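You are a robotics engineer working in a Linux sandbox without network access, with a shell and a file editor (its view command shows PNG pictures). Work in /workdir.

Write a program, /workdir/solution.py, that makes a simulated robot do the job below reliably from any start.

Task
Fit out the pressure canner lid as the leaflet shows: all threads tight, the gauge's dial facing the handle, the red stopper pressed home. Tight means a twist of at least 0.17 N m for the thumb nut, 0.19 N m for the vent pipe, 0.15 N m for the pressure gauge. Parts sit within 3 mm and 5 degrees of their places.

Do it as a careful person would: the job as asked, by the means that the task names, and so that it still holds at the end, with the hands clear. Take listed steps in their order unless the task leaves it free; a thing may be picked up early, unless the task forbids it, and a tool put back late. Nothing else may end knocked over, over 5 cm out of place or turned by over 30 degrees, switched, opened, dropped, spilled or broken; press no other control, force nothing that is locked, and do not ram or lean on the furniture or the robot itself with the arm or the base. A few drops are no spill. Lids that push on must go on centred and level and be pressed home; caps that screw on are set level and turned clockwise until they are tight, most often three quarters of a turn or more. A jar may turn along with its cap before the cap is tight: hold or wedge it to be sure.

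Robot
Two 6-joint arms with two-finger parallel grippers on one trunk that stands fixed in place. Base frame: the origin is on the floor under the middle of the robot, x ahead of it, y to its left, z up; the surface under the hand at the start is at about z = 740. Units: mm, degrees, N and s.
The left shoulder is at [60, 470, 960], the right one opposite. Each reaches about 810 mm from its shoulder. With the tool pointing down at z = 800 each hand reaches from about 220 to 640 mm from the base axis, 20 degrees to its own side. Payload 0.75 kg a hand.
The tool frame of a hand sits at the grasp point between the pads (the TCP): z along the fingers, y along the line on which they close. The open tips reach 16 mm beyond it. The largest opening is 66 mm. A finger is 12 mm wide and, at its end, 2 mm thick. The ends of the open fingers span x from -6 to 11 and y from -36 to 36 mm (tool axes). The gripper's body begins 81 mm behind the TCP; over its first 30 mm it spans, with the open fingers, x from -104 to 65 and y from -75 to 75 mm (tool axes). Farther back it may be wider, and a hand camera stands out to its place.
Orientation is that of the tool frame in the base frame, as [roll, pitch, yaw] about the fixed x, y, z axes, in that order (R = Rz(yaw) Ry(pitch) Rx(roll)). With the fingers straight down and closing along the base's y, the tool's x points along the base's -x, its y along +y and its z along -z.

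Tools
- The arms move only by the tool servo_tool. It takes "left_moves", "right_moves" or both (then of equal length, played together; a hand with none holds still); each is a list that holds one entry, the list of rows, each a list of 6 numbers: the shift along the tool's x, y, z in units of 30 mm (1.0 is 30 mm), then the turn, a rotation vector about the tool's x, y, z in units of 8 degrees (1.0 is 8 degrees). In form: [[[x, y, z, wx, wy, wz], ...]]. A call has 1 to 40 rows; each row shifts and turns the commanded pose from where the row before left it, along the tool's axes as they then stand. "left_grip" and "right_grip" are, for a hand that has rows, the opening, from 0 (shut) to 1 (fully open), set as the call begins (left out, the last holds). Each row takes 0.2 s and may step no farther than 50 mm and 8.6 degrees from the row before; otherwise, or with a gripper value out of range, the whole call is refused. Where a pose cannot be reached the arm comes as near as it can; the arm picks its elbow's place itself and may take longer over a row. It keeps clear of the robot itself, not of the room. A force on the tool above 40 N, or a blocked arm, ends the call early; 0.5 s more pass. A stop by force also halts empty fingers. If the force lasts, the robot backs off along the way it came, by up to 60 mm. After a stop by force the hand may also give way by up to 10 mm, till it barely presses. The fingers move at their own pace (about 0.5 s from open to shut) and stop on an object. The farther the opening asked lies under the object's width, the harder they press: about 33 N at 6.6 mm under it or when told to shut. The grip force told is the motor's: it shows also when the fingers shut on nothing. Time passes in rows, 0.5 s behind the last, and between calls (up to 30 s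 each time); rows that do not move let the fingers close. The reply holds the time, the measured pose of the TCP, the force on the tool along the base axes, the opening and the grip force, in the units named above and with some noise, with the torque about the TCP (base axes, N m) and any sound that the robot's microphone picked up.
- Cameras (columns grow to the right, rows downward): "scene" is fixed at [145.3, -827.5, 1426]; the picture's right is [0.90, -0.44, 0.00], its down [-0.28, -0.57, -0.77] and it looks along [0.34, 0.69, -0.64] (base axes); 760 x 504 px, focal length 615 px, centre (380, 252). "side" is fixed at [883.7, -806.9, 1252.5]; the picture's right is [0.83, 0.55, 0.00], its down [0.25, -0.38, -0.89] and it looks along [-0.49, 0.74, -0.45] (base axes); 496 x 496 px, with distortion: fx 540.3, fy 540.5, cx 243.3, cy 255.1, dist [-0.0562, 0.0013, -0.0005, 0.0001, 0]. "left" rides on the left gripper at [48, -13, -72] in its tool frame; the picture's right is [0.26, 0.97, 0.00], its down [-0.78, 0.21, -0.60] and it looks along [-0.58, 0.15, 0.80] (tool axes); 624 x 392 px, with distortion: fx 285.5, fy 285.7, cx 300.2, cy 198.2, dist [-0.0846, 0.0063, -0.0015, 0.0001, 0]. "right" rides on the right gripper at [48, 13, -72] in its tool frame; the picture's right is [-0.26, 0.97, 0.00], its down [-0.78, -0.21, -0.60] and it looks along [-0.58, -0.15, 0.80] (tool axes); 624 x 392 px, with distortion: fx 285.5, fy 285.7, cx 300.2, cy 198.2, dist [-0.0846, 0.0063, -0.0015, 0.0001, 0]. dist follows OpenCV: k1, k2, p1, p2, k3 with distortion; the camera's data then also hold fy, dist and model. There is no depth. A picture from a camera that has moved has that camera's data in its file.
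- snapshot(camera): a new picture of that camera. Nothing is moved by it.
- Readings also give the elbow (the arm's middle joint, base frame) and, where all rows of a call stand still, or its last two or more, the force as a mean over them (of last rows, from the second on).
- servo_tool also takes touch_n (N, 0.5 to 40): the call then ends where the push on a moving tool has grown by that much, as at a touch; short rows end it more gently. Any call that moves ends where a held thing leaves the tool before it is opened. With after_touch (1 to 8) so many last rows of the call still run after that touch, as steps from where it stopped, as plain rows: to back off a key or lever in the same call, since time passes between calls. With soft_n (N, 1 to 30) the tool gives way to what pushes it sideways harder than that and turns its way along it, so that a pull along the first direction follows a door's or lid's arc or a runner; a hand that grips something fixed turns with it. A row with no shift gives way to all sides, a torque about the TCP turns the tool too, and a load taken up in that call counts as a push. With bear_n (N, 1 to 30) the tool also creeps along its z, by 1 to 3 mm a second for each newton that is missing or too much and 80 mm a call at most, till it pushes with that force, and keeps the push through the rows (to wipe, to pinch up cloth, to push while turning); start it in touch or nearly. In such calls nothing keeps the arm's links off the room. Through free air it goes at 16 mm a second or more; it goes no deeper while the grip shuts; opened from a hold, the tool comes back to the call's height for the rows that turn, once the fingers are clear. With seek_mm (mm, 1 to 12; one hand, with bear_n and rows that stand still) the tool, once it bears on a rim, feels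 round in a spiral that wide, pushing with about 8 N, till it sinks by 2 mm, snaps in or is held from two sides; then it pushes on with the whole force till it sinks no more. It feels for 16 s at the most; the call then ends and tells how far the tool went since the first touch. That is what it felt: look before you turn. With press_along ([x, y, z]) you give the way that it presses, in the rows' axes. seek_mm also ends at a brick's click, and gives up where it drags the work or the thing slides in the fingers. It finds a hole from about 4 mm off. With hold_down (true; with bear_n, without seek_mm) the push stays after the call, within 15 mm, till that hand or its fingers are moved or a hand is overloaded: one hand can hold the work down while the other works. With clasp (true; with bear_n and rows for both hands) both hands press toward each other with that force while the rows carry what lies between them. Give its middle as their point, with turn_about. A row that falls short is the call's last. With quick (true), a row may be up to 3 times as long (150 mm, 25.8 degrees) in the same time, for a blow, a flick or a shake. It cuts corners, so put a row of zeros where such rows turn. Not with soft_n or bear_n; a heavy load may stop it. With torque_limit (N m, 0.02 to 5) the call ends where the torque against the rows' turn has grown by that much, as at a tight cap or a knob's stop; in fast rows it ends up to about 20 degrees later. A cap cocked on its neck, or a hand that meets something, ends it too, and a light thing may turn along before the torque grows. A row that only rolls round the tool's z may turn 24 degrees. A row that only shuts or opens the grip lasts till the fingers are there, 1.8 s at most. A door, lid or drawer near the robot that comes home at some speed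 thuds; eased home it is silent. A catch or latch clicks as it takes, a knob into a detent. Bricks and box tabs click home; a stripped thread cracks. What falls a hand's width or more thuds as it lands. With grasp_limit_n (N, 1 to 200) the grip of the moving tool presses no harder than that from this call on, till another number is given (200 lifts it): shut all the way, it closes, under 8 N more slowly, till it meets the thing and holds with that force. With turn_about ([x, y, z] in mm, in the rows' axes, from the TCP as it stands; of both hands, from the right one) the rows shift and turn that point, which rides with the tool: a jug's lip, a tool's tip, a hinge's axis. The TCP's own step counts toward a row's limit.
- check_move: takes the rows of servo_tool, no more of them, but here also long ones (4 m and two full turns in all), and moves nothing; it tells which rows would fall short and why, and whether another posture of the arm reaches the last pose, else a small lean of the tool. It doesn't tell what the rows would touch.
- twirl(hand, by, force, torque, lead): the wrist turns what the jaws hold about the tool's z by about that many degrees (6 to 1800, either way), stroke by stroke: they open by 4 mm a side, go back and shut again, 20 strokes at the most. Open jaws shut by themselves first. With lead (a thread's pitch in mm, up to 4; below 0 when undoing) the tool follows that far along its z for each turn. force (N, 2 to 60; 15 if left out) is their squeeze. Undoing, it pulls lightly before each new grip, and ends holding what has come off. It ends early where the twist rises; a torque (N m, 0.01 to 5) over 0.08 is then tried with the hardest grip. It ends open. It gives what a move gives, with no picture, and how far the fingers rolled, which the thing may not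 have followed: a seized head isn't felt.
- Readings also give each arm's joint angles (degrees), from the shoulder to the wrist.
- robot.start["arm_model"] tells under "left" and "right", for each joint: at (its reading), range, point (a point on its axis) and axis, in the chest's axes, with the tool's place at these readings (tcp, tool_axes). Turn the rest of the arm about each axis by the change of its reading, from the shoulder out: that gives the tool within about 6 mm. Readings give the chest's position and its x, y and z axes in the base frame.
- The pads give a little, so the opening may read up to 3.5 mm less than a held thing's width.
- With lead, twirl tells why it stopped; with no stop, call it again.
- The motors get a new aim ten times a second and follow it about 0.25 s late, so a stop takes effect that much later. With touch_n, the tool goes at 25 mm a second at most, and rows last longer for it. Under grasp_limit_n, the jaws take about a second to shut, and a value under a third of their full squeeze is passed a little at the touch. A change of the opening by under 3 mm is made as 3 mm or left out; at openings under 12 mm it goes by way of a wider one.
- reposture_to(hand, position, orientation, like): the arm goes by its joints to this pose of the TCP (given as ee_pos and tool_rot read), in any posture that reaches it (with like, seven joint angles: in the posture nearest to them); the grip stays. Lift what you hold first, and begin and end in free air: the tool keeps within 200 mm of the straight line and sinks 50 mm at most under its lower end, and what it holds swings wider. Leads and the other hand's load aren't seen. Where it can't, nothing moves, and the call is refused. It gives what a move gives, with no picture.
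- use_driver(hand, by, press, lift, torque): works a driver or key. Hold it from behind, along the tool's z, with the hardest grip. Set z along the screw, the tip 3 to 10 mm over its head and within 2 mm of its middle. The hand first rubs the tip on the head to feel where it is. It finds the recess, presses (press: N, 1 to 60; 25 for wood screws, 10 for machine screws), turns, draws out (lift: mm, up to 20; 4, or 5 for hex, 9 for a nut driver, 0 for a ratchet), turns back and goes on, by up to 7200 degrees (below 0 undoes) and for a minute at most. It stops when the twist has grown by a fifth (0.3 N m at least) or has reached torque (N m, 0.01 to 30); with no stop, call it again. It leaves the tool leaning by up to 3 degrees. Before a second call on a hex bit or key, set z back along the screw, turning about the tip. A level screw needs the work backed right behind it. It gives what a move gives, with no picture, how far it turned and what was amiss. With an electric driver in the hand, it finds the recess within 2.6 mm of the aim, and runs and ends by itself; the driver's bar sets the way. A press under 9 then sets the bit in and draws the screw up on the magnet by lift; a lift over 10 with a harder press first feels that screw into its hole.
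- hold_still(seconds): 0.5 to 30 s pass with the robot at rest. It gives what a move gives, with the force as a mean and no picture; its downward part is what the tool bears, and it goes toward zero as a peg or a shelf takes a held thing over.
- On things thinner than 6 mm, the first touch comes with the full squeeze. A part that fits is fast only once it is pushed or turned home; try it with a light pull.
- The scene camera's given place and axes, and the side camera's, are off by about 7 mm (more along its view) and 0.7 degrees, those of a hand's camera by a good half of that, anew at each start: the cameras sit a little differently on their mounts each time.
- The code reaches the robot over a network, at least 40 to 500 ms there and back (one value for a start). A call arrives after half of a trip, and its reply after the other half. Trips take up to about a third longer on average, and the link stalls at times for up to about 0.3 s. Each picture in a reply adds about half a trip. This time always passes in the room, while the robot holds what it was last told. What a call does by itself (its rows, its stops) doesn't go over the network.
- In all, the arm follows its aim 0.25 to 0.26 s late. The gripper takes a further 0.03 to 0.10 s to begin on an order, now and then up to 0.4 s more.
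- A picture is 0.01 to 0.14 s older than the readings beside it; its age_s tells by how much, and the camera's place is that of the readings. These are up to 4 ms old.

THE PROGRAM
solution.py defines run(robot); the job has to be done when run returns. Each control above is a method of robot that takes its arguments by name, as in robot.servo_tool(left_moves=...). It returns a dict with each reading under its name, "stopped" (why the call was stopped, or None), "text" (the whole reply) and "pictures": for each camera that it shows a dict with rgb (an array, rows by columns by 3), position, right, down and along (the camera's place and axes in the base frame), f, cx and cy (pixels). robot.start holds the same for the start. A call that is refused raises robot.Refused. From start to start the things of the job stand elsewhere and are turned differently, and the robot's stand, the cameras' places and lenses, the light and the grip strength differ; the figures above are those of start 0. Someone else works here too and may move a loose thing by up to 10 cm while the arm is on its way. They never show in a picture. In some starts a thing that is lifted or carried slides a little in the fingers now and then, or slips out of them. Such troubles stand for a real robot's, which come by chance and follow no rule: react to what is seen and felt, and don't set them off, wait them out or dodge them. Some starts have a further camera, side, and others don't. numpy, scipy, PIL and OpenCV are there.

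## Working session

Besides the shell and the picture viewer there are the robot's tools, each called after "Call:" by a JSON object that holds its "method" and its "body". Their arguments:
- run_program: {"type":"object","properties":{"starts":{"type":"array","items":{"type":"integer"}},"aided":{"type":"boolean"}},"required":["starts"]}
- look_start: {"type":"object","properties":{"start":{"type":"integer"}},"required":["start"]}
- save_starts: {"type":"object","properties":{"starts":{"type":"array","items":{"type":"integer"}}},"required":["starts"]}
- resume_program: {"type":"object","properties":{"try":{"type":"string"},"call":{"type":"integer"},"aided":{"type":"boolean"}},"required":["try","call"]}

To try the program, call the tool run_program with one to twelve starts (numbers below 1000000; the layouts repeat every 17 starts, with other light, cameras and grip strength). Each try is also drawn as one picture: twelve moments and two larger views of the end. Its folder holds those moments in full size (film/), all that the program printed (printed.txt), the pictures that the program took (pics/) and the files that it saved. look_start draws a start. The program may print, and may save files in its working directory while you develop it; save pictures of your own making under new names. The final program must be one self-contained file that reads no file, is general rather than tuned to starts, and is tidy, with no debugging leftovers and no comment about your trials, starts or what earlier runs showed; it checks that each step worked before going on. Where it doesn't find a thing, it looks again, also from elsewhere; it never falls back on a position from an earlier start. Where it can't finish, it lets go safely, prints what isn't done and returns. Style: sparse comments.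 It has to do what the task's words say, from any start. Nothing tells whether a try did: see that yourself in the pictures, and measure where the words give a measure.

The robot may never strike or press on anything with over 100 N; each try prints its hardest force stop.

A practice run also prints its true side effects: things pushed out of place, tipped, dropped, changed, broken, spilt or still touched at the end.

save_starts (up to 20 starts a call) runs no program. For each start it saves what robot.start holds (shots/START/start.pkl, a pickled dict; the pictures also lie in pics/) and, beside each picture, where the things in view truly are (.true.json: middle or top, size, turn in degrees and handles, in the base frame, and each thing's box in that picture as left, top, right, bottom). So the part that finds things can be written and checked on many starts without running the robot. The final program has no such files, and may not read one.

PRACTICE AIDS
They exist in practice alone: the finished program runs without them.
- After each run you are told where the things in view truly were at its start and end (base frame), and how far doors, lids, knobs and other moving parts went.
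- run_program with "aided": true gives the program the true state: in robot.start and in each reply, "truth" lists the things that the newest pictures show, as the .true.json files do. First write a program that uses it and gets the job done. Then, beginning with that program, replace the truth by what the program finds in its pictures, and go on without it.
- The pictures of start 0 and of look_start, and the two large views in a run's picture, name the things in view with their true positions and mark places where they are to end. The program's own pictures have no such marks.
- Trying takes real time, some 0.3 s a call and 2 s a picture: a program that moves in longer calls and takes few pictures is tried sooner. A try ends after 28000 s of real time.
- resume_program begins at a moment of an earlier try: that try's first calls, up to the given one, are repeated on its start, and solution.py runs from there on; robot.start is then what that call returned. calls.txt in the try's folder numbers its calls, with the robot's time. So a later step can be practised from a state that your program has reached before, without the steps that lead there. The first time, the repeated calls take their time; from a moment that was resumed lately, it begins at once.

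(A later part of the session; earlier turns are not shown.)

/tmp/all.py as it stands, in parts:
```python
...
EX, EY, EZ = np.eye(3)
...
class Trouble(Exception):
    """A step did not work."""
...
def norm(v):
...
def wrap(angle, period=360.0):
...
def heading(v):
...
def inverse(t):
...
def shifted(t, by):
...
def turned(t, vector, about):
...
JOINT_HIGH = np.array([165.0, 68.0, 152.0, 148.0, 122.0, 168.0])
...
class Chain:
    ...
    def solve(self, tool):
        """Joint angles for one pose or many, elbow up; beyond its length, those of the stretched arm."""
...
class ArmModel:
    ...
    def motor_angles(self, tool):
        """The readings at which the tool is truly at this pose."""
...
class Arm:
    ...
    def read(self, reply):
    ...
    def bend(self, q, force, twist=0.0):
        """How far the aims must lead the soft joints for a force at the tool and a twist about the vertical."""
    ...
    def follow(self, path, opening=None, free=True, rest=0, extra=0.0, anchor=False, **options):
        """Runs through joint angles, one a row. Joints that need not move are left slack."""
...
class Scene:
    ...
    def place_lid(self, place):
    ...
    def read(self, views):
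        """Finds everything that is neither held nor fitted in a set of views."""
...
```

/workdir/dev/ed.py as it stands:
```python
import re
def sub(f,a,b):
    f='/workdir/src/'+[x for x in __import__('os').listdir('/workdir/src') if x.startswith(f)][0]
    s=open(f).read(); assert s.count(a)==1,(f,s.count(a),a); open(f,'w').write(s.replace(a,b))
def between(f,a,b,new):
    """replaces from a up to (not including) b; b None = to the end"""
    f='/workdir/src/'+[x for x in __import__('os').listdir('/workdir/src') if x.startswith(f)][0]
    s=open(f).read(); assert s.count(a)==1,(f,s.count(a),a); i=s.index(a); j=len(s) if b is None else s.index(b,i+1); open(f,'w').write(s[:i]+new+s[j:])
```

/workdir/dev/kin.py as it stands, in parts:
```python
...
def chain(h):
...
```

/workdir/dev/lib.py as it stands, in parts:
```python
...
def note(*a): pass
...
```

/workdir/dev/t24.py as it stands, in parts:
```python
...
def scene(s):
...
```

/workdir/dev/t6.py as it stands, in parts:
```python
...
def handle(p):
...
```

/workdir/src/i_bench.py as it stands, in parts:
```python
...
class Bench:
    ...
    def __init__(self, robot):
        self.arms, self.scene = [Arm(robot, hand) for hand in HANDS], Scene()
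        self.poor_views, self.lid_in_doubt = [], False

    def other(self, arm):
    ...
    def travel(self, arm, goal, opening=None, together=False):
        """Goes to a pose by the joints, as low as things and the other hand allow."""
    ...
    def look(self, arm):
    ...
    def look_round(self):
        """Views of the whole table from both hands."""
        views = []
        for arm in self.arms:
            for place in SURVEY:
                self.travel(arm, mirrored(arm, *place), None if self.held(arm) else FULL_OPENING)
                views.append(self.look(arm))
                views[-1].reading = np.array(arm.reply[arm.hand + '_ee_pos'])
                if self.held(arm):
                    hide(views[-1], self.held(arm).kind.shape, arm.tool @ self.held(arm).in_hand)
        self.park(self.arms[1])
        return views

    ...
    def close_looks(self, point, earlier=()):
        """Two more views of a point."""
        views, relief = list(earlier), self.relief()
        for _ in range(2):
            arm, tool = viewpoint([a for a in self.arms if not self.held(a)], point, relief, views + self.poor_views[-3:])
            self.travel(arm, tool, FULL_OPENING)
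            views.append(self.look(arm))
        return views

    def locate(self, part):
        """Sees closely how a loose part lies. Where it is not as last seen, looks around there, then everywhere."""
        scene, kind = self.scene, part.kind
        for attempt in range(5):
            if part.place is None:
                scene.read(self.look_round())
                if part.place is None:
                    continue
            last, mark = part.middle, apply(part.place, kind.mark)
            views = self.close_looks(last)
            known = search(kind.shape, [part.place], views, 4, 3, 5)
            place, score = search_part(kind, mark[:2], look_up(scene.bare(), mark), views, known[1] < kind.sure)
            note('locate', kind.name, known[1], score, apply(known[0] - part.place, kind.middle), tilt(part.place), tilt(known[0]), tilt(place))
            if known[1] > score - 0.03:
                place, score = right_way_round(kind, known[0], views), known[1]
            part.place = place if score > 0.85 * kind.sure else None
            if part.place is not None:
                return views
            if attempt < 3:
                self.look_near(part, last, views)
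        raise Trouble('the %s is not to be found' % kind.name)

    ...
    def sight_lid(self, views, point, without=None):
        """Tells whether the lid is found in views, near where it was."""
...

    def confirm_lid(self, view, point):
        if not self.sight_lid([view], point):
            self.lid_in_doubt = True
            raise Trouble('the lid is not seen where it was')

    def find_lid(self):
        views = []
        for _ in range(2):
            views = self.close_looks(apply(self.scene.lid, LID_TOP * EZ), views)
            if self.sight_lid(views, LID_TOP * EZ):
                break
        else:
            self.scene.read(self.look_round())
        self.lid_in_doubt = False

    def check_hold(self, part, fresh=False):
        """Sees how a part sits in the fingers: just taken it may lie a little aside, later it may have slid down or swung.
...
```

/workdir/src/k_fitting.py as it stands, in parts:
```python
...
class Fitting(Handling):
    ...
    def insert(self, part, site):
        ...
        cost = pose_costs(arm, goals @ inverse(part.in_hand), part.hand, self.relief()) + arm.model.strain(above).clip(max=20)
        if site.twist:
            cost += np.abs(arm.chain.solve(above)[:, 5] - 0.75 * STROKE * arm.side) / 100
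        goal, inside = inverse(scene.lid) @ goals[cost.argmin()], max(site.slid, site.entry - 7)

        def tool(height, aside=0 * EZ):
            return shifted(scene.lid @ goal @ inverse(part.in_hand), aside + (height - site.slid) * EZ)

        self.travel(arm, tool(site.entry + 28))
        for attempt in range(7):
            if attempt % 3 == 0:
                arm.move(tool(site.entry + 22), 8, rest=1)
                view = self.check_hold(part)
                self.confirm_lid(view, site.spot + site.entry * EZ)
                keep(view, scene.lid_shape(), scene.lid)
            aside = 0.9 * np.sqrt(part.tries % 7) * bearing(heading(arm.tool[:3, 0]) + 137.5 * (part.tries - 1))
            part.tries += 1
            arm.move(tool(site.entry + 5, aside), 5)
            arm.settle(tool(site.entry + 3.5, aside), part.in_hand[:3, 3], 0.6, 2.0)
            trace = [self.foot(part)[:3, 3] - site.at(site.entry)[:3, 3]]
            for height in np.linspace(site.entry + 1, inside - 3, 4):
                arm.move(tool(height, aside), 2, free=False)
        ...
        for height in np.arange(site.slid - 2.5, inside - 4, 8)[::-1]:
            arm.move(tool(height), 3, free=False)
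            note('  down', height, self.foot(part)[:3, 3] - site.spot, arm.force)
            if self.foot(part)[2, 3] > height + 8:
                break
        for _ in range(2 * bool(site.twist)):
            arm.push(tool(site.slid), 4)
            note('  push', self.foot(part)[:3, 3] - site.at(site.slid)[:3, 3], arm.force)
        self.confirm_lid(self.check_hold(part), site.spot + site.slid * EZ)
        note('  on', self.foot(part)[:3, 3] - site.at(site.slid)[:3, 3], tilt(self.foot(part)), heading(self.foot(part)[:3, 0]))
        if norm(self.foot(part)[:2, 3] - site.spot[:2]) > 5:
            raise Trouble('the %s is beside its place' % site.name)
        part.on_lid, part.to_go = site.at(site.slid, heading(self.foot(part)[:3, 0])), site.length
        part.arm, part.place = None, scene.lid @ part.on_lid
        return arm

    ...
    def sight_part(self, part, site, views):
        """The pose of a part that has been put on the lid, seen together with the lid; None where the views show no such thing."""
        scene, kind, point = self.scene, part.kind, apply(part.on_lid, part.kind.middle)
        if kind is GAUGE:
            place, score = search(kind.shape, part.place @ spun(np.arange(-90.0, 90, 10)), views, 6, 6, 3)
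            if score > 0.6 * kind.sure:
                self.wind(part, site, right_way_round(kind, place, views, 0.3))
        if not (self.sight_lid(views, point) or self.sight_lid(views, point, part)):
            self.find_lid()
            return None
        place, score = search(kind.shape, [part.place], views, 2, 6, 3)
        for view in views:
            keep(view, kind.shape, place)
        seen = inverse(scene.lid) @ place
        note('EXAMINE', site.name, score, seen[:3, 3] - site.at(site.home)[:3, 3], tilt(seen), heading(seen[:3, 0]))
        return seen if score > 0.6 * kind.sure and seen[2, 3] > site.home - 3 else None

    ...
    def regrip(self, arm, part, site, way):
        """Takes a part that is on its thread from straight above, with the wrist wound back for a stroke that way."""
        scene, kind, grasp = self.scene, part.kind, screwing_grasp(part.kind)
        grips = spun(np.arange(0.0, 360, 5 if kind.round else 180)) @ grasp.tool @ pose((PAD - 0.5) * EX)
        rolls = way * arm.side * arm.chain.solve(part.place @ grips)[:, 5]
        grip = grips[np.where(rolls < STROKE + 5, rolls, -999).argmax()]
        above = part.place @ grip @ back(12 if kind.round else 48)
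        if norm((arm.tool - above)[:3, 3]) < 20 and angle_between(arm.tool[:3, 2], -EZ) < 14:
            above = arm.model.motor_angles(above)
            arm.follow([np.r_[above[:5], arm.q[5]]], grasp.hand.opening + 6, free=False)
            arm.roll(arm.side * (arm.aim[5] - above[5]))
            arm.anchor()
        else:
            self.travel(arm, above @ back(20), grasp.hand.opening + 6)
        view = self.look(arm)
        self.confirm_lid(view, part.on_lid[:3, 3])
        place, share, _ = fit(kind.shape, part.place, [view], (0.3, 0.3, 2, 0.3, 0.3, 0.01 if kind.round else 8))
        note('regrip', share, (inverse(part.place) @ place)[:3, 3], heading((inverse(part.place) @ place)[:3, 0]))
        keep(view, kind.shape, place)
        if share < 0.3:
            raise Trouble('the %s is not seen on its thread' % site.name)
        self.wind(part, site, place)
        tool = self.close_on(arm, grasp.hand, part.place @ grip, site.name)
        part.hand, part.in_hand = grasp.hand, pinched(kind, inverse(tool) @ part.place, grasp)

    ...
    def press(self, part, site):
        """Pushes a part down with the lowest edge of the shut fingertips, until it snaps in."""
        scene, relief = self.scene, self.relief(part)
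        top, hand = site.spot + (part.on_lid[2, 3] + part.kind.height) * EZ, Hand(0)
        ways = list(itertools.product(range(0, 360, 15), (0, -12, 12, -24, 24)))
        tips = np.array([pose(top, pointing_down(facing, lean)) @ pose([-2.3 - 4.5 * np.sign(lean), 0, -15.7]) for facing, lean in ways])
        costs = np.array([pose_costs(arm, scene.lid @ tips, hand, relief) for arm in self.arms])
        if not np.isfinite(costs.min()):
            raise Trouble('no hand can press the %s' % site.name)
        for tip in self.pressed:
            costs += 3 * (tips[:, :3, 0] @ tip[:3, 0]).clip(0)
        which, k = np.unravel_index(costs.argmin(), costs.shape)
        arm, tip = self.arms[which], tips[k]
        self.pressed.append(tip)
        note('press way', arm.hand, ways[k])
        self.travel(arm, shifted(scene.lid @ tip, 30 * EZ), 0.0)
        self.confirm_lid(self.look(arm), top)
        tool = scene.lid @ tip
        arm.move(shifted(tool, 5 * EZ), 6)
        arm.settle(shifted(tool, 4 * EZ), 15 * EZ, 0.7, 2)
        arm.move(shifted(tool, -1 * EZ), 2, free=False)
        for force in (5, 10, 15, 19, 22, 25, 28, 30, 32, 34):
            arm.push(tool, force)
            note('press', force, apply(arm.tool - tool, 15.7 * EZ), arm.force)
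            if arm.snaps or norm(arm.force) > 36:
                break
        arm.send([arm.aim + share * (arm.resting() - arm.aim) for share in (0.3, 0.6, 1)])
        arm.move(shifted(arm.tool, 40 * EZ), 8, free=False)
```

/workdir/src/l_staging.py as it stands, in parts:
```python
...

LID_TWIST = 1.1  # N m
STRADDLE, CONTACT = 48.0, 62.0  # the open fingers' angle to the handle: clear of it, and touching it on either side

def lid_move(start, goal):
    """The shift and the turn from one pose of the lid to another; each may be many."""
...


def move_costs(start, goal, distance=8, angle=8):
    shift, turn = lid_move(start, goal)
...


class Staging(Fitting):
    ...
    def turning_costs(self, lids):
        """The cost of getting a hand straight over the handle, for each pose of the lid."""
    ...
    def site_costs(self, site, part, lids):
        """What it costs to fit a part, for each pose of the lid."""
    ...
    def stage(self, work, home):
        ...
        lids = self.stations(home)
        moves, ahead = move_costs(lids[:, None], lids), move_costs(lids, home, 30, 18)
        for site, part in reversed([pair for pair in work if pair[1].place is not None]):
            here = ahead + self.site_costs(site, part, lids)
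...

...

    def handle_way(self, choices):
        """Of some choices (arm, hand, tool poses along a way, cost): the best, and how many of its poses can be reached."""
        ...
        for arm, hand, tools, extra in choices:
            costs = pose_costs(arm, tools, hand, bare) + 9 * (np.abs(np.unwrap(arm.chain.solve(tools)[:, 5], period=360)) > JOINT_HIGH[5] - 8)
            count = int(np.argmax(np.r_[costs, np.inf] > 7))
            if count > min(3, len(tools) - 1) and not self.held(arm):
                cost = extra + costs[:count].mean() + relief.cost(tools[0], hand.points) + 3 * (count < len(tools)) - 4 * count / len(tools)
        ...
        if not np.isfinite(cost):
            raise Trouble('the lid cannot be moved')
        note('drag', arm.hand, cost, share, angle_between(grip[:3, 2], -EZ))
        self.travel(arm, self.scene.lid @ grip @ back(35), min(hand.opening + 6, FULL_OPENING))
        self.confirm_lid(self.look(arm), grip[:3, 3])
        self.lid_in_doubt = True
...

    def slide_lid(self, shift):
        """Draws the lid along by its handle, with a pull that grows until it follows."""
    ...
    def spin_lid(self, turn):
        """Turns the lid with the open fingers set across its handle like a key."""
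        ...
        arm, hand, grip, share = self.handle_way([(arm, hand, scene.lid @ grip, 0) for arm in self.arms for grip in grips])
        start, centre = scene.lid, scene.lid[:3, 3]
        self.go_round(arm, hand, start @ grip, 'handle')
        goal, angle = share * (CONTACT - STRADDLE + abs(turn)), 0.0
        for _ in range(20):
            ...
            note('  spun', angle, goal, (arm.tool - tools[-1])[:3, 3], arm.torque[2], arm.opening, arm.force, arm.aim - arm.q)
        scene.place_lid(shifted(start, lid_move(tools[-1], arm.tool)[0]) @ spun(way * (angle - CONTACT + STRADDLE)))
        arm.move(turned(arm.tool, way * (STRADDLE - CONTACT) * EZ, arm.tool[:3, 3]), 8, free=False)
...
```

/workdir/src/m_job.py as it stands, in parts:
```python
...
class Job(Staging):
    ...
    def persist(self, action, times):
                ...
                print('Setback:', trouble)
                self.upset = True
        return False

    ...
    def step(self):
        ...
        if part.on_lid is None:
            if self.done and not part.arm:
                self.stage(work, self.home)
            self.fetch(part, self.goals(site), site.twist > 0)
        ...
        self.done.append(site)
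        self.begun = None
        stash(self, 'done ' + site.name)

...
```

```bash
cd /workdir; cat > /tmp/p4.py <<'E'
exec(open('/workdir/dev/ed.py').read())
between('i_',"    def confirm_lid(","    def find_lid(",'''    def confirm_lid(self, views, point, doubtful=None):
        """The lid must be seen in views, with or else without a doubtful part on it."""
        if not (self.sight_lid(views, point) or doubtful and self.sight_lid(views, point, doubtful)):
            self.lid_in_doubt = True
            raise Trouble('the lid is not seen where it was')

''')
sub('i_',"        self.poor_views, self.lid_in_doubt = [], False\n","        self.last_looks, self.poor_views, self.lid_in_doubt = [], [], False\n")
sub('i_',"""            views.append(self.look(arm))
        return views

    def locate""","""            views.append(self.look(arm))
        self.last_looks = views[-2:]
        return views

    def locate""")
sub('i_','"""Two more views of a point."""','"""Two more views of a point, from other sides than earlier ones and those that led to trouble."""')
sub('k_',"self.confirm_lid(view, site.spot + site.entry * EZ)","self.confirm_lid([view], site.spot + site.entry * EZ)")
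sub('k_',"self.confirm_lid(self.check_hold(part), site","self.confirm_lid([self.check_hold(part)], site")
sub('k_',"self.confirm_lid(view, part.on_lid[:3, 3])","self.confirm_lid([view], part.on_lid[:3, 3])")
sub('k_',"self.confirm_lid(self.look(arm), top)","self.confirm_lid([self.look(arm)], top)")
sub('l_',"self.confirm_lid(self.look(arm), grip","self.confirm_lid([self.look(arm)], grip")
sub('k_',"""        if not (self.sight_lid(views, point) or self.sight_lid(views, point, part)):
            self.find_lid()
            return None
""","""        self.confirm_lid(views, point, part)
""")
sub('k_',"""        self.travel(arm, tool(site.entry + 28))
""","""        arm.snaps = self.other(arm).snaps = 0
        self.travel(arm, tool(site.entry + 28))
""")
sub('l_',"def move_costs(start, goal, distance=8, angle=8):","def move_costs(start, goal, distance=12, angle=8):")
between('l_',"        for site, part in reversed(","    def handle_way",'''        moves[0, 1:] = np.where(moves[0, 1:] > 0, moves[0, 1:], np.inf)
        for site, part in reversed([pair for pair in work if pair[1].place is not None]):
            here = ahead + self.site_costs(site, part, lids)
            ahead, best = (moves + here).min(1), (moves[0] + here).argmin()
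        note('stage', len(lids), here[0], here[best], (lids[best] - home)[:2, 3], heading((inverse(home) @ lids[best])[:3, 0]))
        if best:
            with contextlib.suppress(OutOfReach):
                self.move_lid(lids[best], 12, 8)

    def move_lid(self, goal, distance, angle):
        """Slides and turns the lid; it is turned at that end of its way which is easier to reach."""
        self.find_lid()
        for _ in range(5):
            shift, turn = lid_move(self.scene.lid, goal)
            here, there = self.turning_costs(np.array([self.scene.lid, goal]))
            if abs(turn) > angle and (norm(shift) <= distance or here <= there):
                self.spin_lid(turn)
            elif norm(shift) > distance:
                self.slide_lid(shift)
            else:
                return
            self.find_lid()

''')
sub('l_',"def lid_move(",'''class OutOfReach(Trouble):
    """No hand can get at the handle."""


def lid_move(''')
sub('l_',"raise Trouble('the lid cannot be moved')","raise OutOfReach('the lid cannot be moved')")
sub('l_'," + 9 * (np.abs(np.unwrap(arm.chain.solve(tools)[:, 5], period=360)) > JOINT_HIGH[5] - 8)","")
sub('l_',"if count > min(3, len(tools) - 1) and not","if count > 3 and not")
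between('l_',"        goal, angle = share","        scene.place_lid(shifted(start",'''        goal, angle, twist = share * (CONTACT - STRADDLE + abs(turn)), 0.0, 0.0
        for _ in range(20):
            if angle > goal - 2:
                break
            target = min(angle + 20, goal)
            tools = [turned(start @ grip, way * a * EZ, centre) for a in np.linspace(angle, target, 9)[1:]]
            path = [arm.model.motor_angles(tool) for tool in tools]
            arm.follow(path, free=False, extra=arm.bend(path[-1], 0 * EZ, way * twist), rest=1)
            angle += wrap(way * lid_move(start @ grip, arm.tool)[1] - angle)
            twist = np.clip(twist + 0.12 * (target - angle), 0, LID_TWIST)
            note('  spun', angle, target, twist, (arm.tool - tools[-1])[:3, 3], arm.torque[2], arm.opening, arm.force, arm.aim - arm.q)
''')
sub('l_',"LID_TWIST = 1.1  # N m","LID_TWIST = 2.0  # N m, at most")
sub('l_',"        start, centre = scene.lid, scene.lid[:3, 3]\n","        start, centre, tools = scene.lid, scene.lid[:3, 3], [scene.lid @ grip]\n")
sub('m_',"""                self.upset = True
        return False""","""                self.upset, self.poor_views = True, self.poor_views + self.last_looks
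        return False""")
sub('m_',"""            if self.done and not part.arm:
""","""            if part.place is None:
                self.locate(part)
            if self.done and not part.arm:
""")
sub('m_',"        self.begun = None\n        stash","        self.begun, self.poor_views = None, []\n        stash")
E
python3 /tmp/p4.py; cat src/l_staging.py; cat dev/t22.py
```

```text
# ---------------------------------------------------------------- sliding the lid within reach

LID_TWIST = 2.0  # N m, at most
STRADDLE, CONTACT = 48.0, 62.0  # the open fingers' angle to the handle: clear of it, and touching it on either side


class OutOfReach(Trouble):
    """No hand can get at the handle."""


def lid_move(start, goal):
    """The shift and the turn from one pose of the lid to another; each may be many."""
    facing = [np.degrees(np.arctan2(t[..., 1, 0], t[..., 0, 0])) for t in (start, goal)]
    return (goal - start)[..., :3, 3] * [1, 1, 0], wrap(facing[1] - facing[0])


def move_costs(start, goal, distance=12, angle=8):
    shift, turn = lid_move(start, goal)
    shift, turn = np.linalg.norm(shift, axis=-1), np.abs(turn)
    return (shift > distance) * (3.5 + shift / 100) + (turn > angle) * (4.5 + turn / 120)


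class Staging(Fitting):
    """Drags the lid by its handle where a site is out of an arm's reach."""

    def turning_costs(self, lids):
        """The cost of getting a hand straight over the handle, for each pose of the lid."""
        return np.min([overhead_costs(arm, lids[:, :3, 3] + 70 * EZ) for arm in self.arms], 0)

    def stations(self, home):
        """The lid's pose, then those that it can be slid to without touching anything or tipping off the table."""
        scene = self.scene
        heights = raised(scene.ground, scene.loose_shape())[::CELL, ::CELL]
        under = np.linalg.norm(GRID - scene.lid[:2, 3], axis=2) < LID_RADIUS
        room = CELL * ndimage.distance_transform_edt(under | (heights < heights.min() + 3))
        inland = CELL * ndimage.distance_transform_edt(np.maximum.accumulate(scene.table, 0))
        lids = [scene.lid]
        for spot in [scene.lid[:3, 3]] + [home[:3, 3] + shift for shift in itertools.product(range(0, -121, -30), range(-40, 41, 20), [0])]:
            cells = tuple(np.rint((np.linspace(scene.lid[:2, 3], spot[:2], 12) - CORNER) / CELL).astype(int).T)
            if room[cells].min() > min(LID_RADIUS + 10, room[cells][0] - 2) and inland[cells][-1] > min(100, inland[cells][0] - 1):
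                lids.append(pose(spot, scene.lid[:3, :3]))
                if self.turning_costs(lids[-1][None])[0] < 4:
                    lids += [pose(spot, home[:3, :3]) @ spun(turn) for turn in np.arange(0.0, 360, 30)]
        return np.array(lids)

    def site_costs(self, site, part, lids):
        """What it costs to fit a part, for each pose of the lid."""
        kind, relief = site.kind, self.relief(part)
        fetch = passed_on(kind, {arm: pick_options(arm, part, relief)[0] for arm in self.arms}, 3, self.crossing(kind, relief))
        goals = (lids @ site.at(site.slid))[:, None] @ kind.spins[::2 if kind.round else 1]
        costs = [np.full(len(lids), 60.0)]
        for arm, cost in fetch.items():
            ways = {}
            for k in np.argsort(cost)[:np.isfinite(cost).sum()]:
                grasp = grasps(kind)[k]
                if grasp.screws or grasp.lean < 58 and not site.twist:
                    ways.setdefault((grasp.lean, grasp.side), (goals @ grasp.tool, cost[k]))
            costs += [cost + (reach_costs(arm, tools) + (site.twist > 0) * stroke_costs(arm, tools)).min(1)
                      for tools, cost in ways.values()]
        return np.min(costs, 0)

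    def stage(self, work, home):
        """Moves the lid if that pays for the work that is left: pairs of site and part."""
        lids = self.stations(home)
        moves, ahead = move_costs(lids[:, None], lids), move_costs(lids, home, 30, 18)
        moves[0, 1:] = np.where(moves[0, 1:] > 0, moves[0, 1:], np.inf)
        for site, part in reversed([pair for pair in work if pair[1].place is not None]):
            here = ahead + self.site_costs(site, part, lids)
            ahead, best = (moves + here).min(1), (moves[0] + here).argmin()
        note('stage', len(lids), here[0], here[best], (lids[best] - home)[:2, 3], heading((inverse(home) @ lids[best])[:3, 0]))
        if best:
            with contextlib.suppress(OutOfReach):
                self.move_lid(lids[best], 12, 8)

    def move_lid(self, goal, distance, angle):
        """Slides and turns the lid; it is turned at that end of its way which is easier to reach."""
        self.find_lid()
        for _ in range(5):
            shift, turn = lid_move(self.scene.lid, goal)
            here, there = self.turning_costs(np.array([self.scene.lid, goal]))
            if abs(turn) > angle and (norm(shift) <= distance or here <= there):
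                self.spin_lid(turn)
            elif norm(shift) > distance:
                self.slide_lid(shift)
            else:
                return
            self.find_lid()

    def handle_way(self, choices):
        """Of some choices (arm, hand, tool poses along a way, cost): the best, and how many of its poses can be reached."""
        relief = self.relief(next(part for part in self.scene.parts if part.kind is HANDLE))
        bare, ranked = Relief(self.scene.ground), []
        for arm, hand, tools, extra in choices:
            costs = pose_costs(arm, tools, hand, bare)
            count = int(np.argmax(np.r_[costs, np.inf] > 7))
            if count > 3 and not self.held(arm):
                cost = extra + costs[:count].mean() + relief.cost(tools[0], hand.points) + 3 * (count < len(tools)) - 4 * count / len(tools)
                ranked.append((cost, arm, hand, inverse(self.scene.lid) @ tools[0], (count - 1) / (len(tools) - 1)))
        cost, arm, hand, grip, share = min(ranked, key=lambda choice: choice[0], default=[np.inf] * 5)
        if not np.isfinite(cost):
            raise OutOfReach('the lid cannot be moved')
        note('drag', arm.hand, cost, share, angle_between(grip[:3, 2], -EZ))
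        self.travel(arm, self.scene.lid @ grip @ back(35), min(hand.opening + 6, FULL_OPENING))
        self.confirm_lid([self.look(arm)], grip[:3, 3])
        self.lid_in_doubt = True
        return arm, hand, grip, share

    def slide_lid(self, shift):
        """Draws the lid along by its handle, with a pull that grows until it follows."""
        scene, way = self.scene, shifted(self.scene.lid, np.outer(np.linspace(0, 1, 13), shift))
        grips = [(grasp, pose(LID_TOP * EZ) @ spin @ grasp.tool) for grasp in grasps(HANDLE) for spin in HANDLE.spins
                 if not any(grasp.middle[:2]) and grasp.lean <= 45]
        arm, hand, grip, share = self.handle_way([(arm, g.hand, way @ grip, g.cost) for arm in self.arms for g, grip in grips])
        self.close_on(arm, hand, scene.lid @ grip, 'handle')
        grip, start, goal, pull = inverse(scene.lid) @ arm.tool, scene.lid, way[0, :3, 3] + share * shift, 5.0
        for _ in range(30):
            left = (goal - scene.lid[:3, 3]) * [1, 1, 0]
            if norm(left) < 4:
                break
            step, before = unit(left) * min(norm(left), 14), scene.lid
            path = arm.line(pose(before[:3, 3] + step, start[:3, :3]) @ grip, 7)
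            arm.follow(path, free=False, extra=arm.bend(path[-1], pull * unit(left)))
            scene.place_lid(upright(arm.tool @ inverse(grip)))
            scene.lid[2, 3] = start[2, 3]
            pull = np.clip(pull + 0.13 * unit(left) @ (step - (scene.lid - before)[:3, 3]), 0, 18)
            note('  slid', scene.lid[:3, 3] - goal, lid_move(start, scene.lid)[1], pull, arm.opening, arm.force)
        scene.place_lid(scene.lid)
        self.let_go(arm, hand)

    def spin_lid(self, turn):
        """Turns the lid with the open fingers set across its handle like a key."""
        scene, way, hand = self.scene, np.sign(turn), Hand(FULL_OPENING)
        angles = way * np.linspace(STRADDLE, CONTACT + abs(turn), 4 + int(abs(turn) / 10))
        grips = [spun(angles + side) @ pose((LID_TOP + 34) * EZ, pointing_down(0)) @ pose(-2.3 * EX) for side in (0, 180)]
        arm, hand, grip, share = self.handle_way([(arm, hand, scene.lid @ grip, 0) for arm in self.arms for grip in grips])
        start, centre, tools = scene.lid, scene.lid[:3, 3], [scene.lid @ grip]
        self.go_round(arm, hand, start @ grip, 'handle')
        goal, angle, twist = share * (CONTACT - STRADDLE + abs(turn)), 0.0, 0.0
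        for _ in range(20):
            if angle > goal - 2:
                break
            target = min(angle + 20, goal)
            tools = [turned(start @ grip, way * a * EZ, centre) for a in np.linspace(angle, target, 9)[1:]]
            path = [arm.model.motor_angles(tool) for tool in tools]
            arm.follow(path, free=False, extra=arm.bend(path[-1], 0 * EZ, way * twist), rest=1)
            angle += wrap(way * lid_move(start @ grip, arm.tool)[1] - angle)
            twist = np.clip(twist + 0.12 * (target - angle), 0, LID_TWIST)
            note('  spun', angle, target, twist, (arm.tool - tools[-1])[:3, 3], arm.torque[2], arm.opening, arm.force, arm.aim - arm.q)
        scene.place_lid(shifted(start, lid_move(tools[-1], arm.tool)[0]) @ spun(way * (angle - CONTACT + STRADDLE)))
        arm.move(turned(arm.tool, way * (STRADDLE - CONTACT) * EZ, arm.tool[:3, 3]), 8, free=False)
        arm.move(arm.tool @ back(45), 8, free=False)
exec(open('/workdir/dev/lib.py').read())
cv2.setNumThreads(1)
_sp=search_part
def search_part(kind,*a):
    r=_sp(kind,*a); LOG.append((kind,*r)); return r
for s in map(int,sys.argv[1:]):
    V,L,mod,P=survey(s); parts,F=pickle.load(open('dev/data/parts%d.pkl'%s,'rb')); lay=layout(s); t0=time.time(); LOG=[]
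    S=Scene(); S.read(V); o='%d t%.0f n%d'%(s,time.time()-t0,len(LOG))
    for p in S.parts:
        if p.place is None: o+=' %s-MISSING'%p.kind.name; continue
        t=min((t for t in lay if K.get(KIND.get(t['name'])) is p.kind),key=lambda t:norm(apply(F,t['centre'])-p.middle)); d=norm(apply(F,t['centre'])-p.middle); dt=abs(tilt(p.place)-t['tilt'])
        o+=' %s%.0f'%(KIND[t['name']][:2],100*p.score)+('(d%.0f,t%.0f/%d)'%(d,tilt(p.place),t['tilt']) if d>3.5 or dt>6 else '')
    bad=[(sc,k.name) for k,T,sc in LOG if not any(K.get(KIND.get(t['name'])) is k and norm(apply(F,t['centre'])-apply(T,k.middle))<8 for t in lay)]
    print(o,'| false',' '.join('%s%.0f'%(n[-4:],100*sc) for sc,n in sorted(bad)[::-1][:3]))
    pickle.dump((S.lid,S.ground,S.table,[p.place for p in S.parts]),open('dev/data/scene%d.pkl'%s,'wb'))
    h=S.heights()[::-3,::-3]; im=cv2.applyColorMap((np.sqrt((h-735).clip(0,250)/250)*255).astype(np.uint8),cv2.COLORMAP_TURBO); im[~S.table[::-1,::-1]]//=2; cv2.imwrite('v/o%02d.png'%s,label(im,s))
```

```bash
cd /workdir && ls && wc -l src/*.py && cat dev/mk.sh && cat dev/e15.py && cat dev/rec.py
```

```text
dev
pics
runs
shots
solution.py
src
start0
v
   186 src/a_base.py
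   198 src/b_calib.py
   187 src/c_arm.py
   172 src/d_shapes.py
    78 src/e_parts.py
   255 src/f_finder.py
   126 src/g_scene.py
   185 src/h_plan.py
   209 src/i_bench.py
   183 src/j_handling.py
   253 src/k_fitting.py
   153 src/l_staging.py
   157 src/m_job.py
  2342 total
#!/bin/bash
cd /workdir; cat src/*.py dev/rec.py "$@" > solution.py; python3 -c "import ast;ast.parse(open('solution.py').read())"
def experiment(r):
    b=Job(r); b.work(); print('done',len(b.done))


import pickle, time, traceback
class Rec:
    def __init__(s, robot):
        s.r=robot; s.start=robot.start; s.Refused=robot.Refused; s.log=[]; s.n=0; s.notes=[]; s.clock=0; s.lines=[]; s.kept=[]
    def __getattr__(s, name):
        def f(**k):
            s.n+=1
            r=getattr(s.r,name)(**k)
            d={a:b for a,b in r.items() if a not in('pictures',)}
            d['pictures']={c:{a:b for a,b in p.items() if a!='rgb'} for c,p in r.get('pictures',{}).items()}
            s.log.append((name,k,d)); s.lastreply=r; s.clock=r.get('clock',s.clock)
            if r.get('stopped') or sounds(r): note('!!',r.get('stopped'),sounds(r))
            return r
        return f
    def save(s):
        pickle.dump(dict(log=s.log,notes=s.notes,kept=s.kept,start={a:b for a,b in s.start.items() if a!='pictures'}),open('log.pkl','wb'))
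        open('notes.txt','w').write('\n'.join(s.lines)+'\n')
REC=None
def fmt(x):
    if isinstance(x,(float,np.floating)): return '%.2f'%x
    if isinstance(x,np.ndarray): return '['+' '.join('%.1f'%v for v in x.ravel())+']'
    return str(x)
def note(*a):
    t=' '.join(map(fmt,a))
    if REC is None: print(t)
    else: REC.lines.append('#%d %.0fs %s'%(REC.n,REC.clock,t))
def keep(view,shape,place):
    if REC is not None: REC.kept.append((REC.n,view.project(apply(place,outline(shape,apply(inverse(place),view.eye))[0])).astype(np.float32),place,view.camera))
def sounds(reply):
    return ''.join(l for l in reply['text'].split('\n') if 'sound' in l.lower() or 'heard' in l.lower())
def stash(b,tag):
    """state for resuming"""
    robots=[a.robot for a in b.arms]; replies=[a.reply for a in b.arms]
    st=dict(arms=[dict(values=a.model.values,off=a.model.camera_offset,grey=a.model.grey,band=a.friction.band.copy(),aim=a.aim.copy(),parked=a.parked) for a in b.arms],
            lid=b.scene.lid,parts=[(p.place,p.on_lid,p.arm and p.arm.hand,p.in_hand,p.hand and p.hand.width) for p in b.scene.parts],home=getattr(b,'home',None))
    if not any(n[1]=='ground' for n in REC.notes): REC.notes.append((REC.n,'ground',b.scene.ground.astype(np.float16),b.scene.table,b.scene.floor.astype(np.float16)))
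    REC.notes.append((REC.n,'state',tag,st)); note('== state',tag)
np.set_printoptions(precision=2,suppress=True,linewidth=220)
def run(robot):
    global REC
    r=REC=Rec(robot); t=time.time()
    try: experiment(r)
    except Exception: note(traceback.format_exc()); print(traceback.format_exc()[-700:])
    finally: r.save(); print('calls',r.n,'clock %.0f real %.0f cpu %.0f'%(r.clock,time.time()-t,time.process_time()))
```

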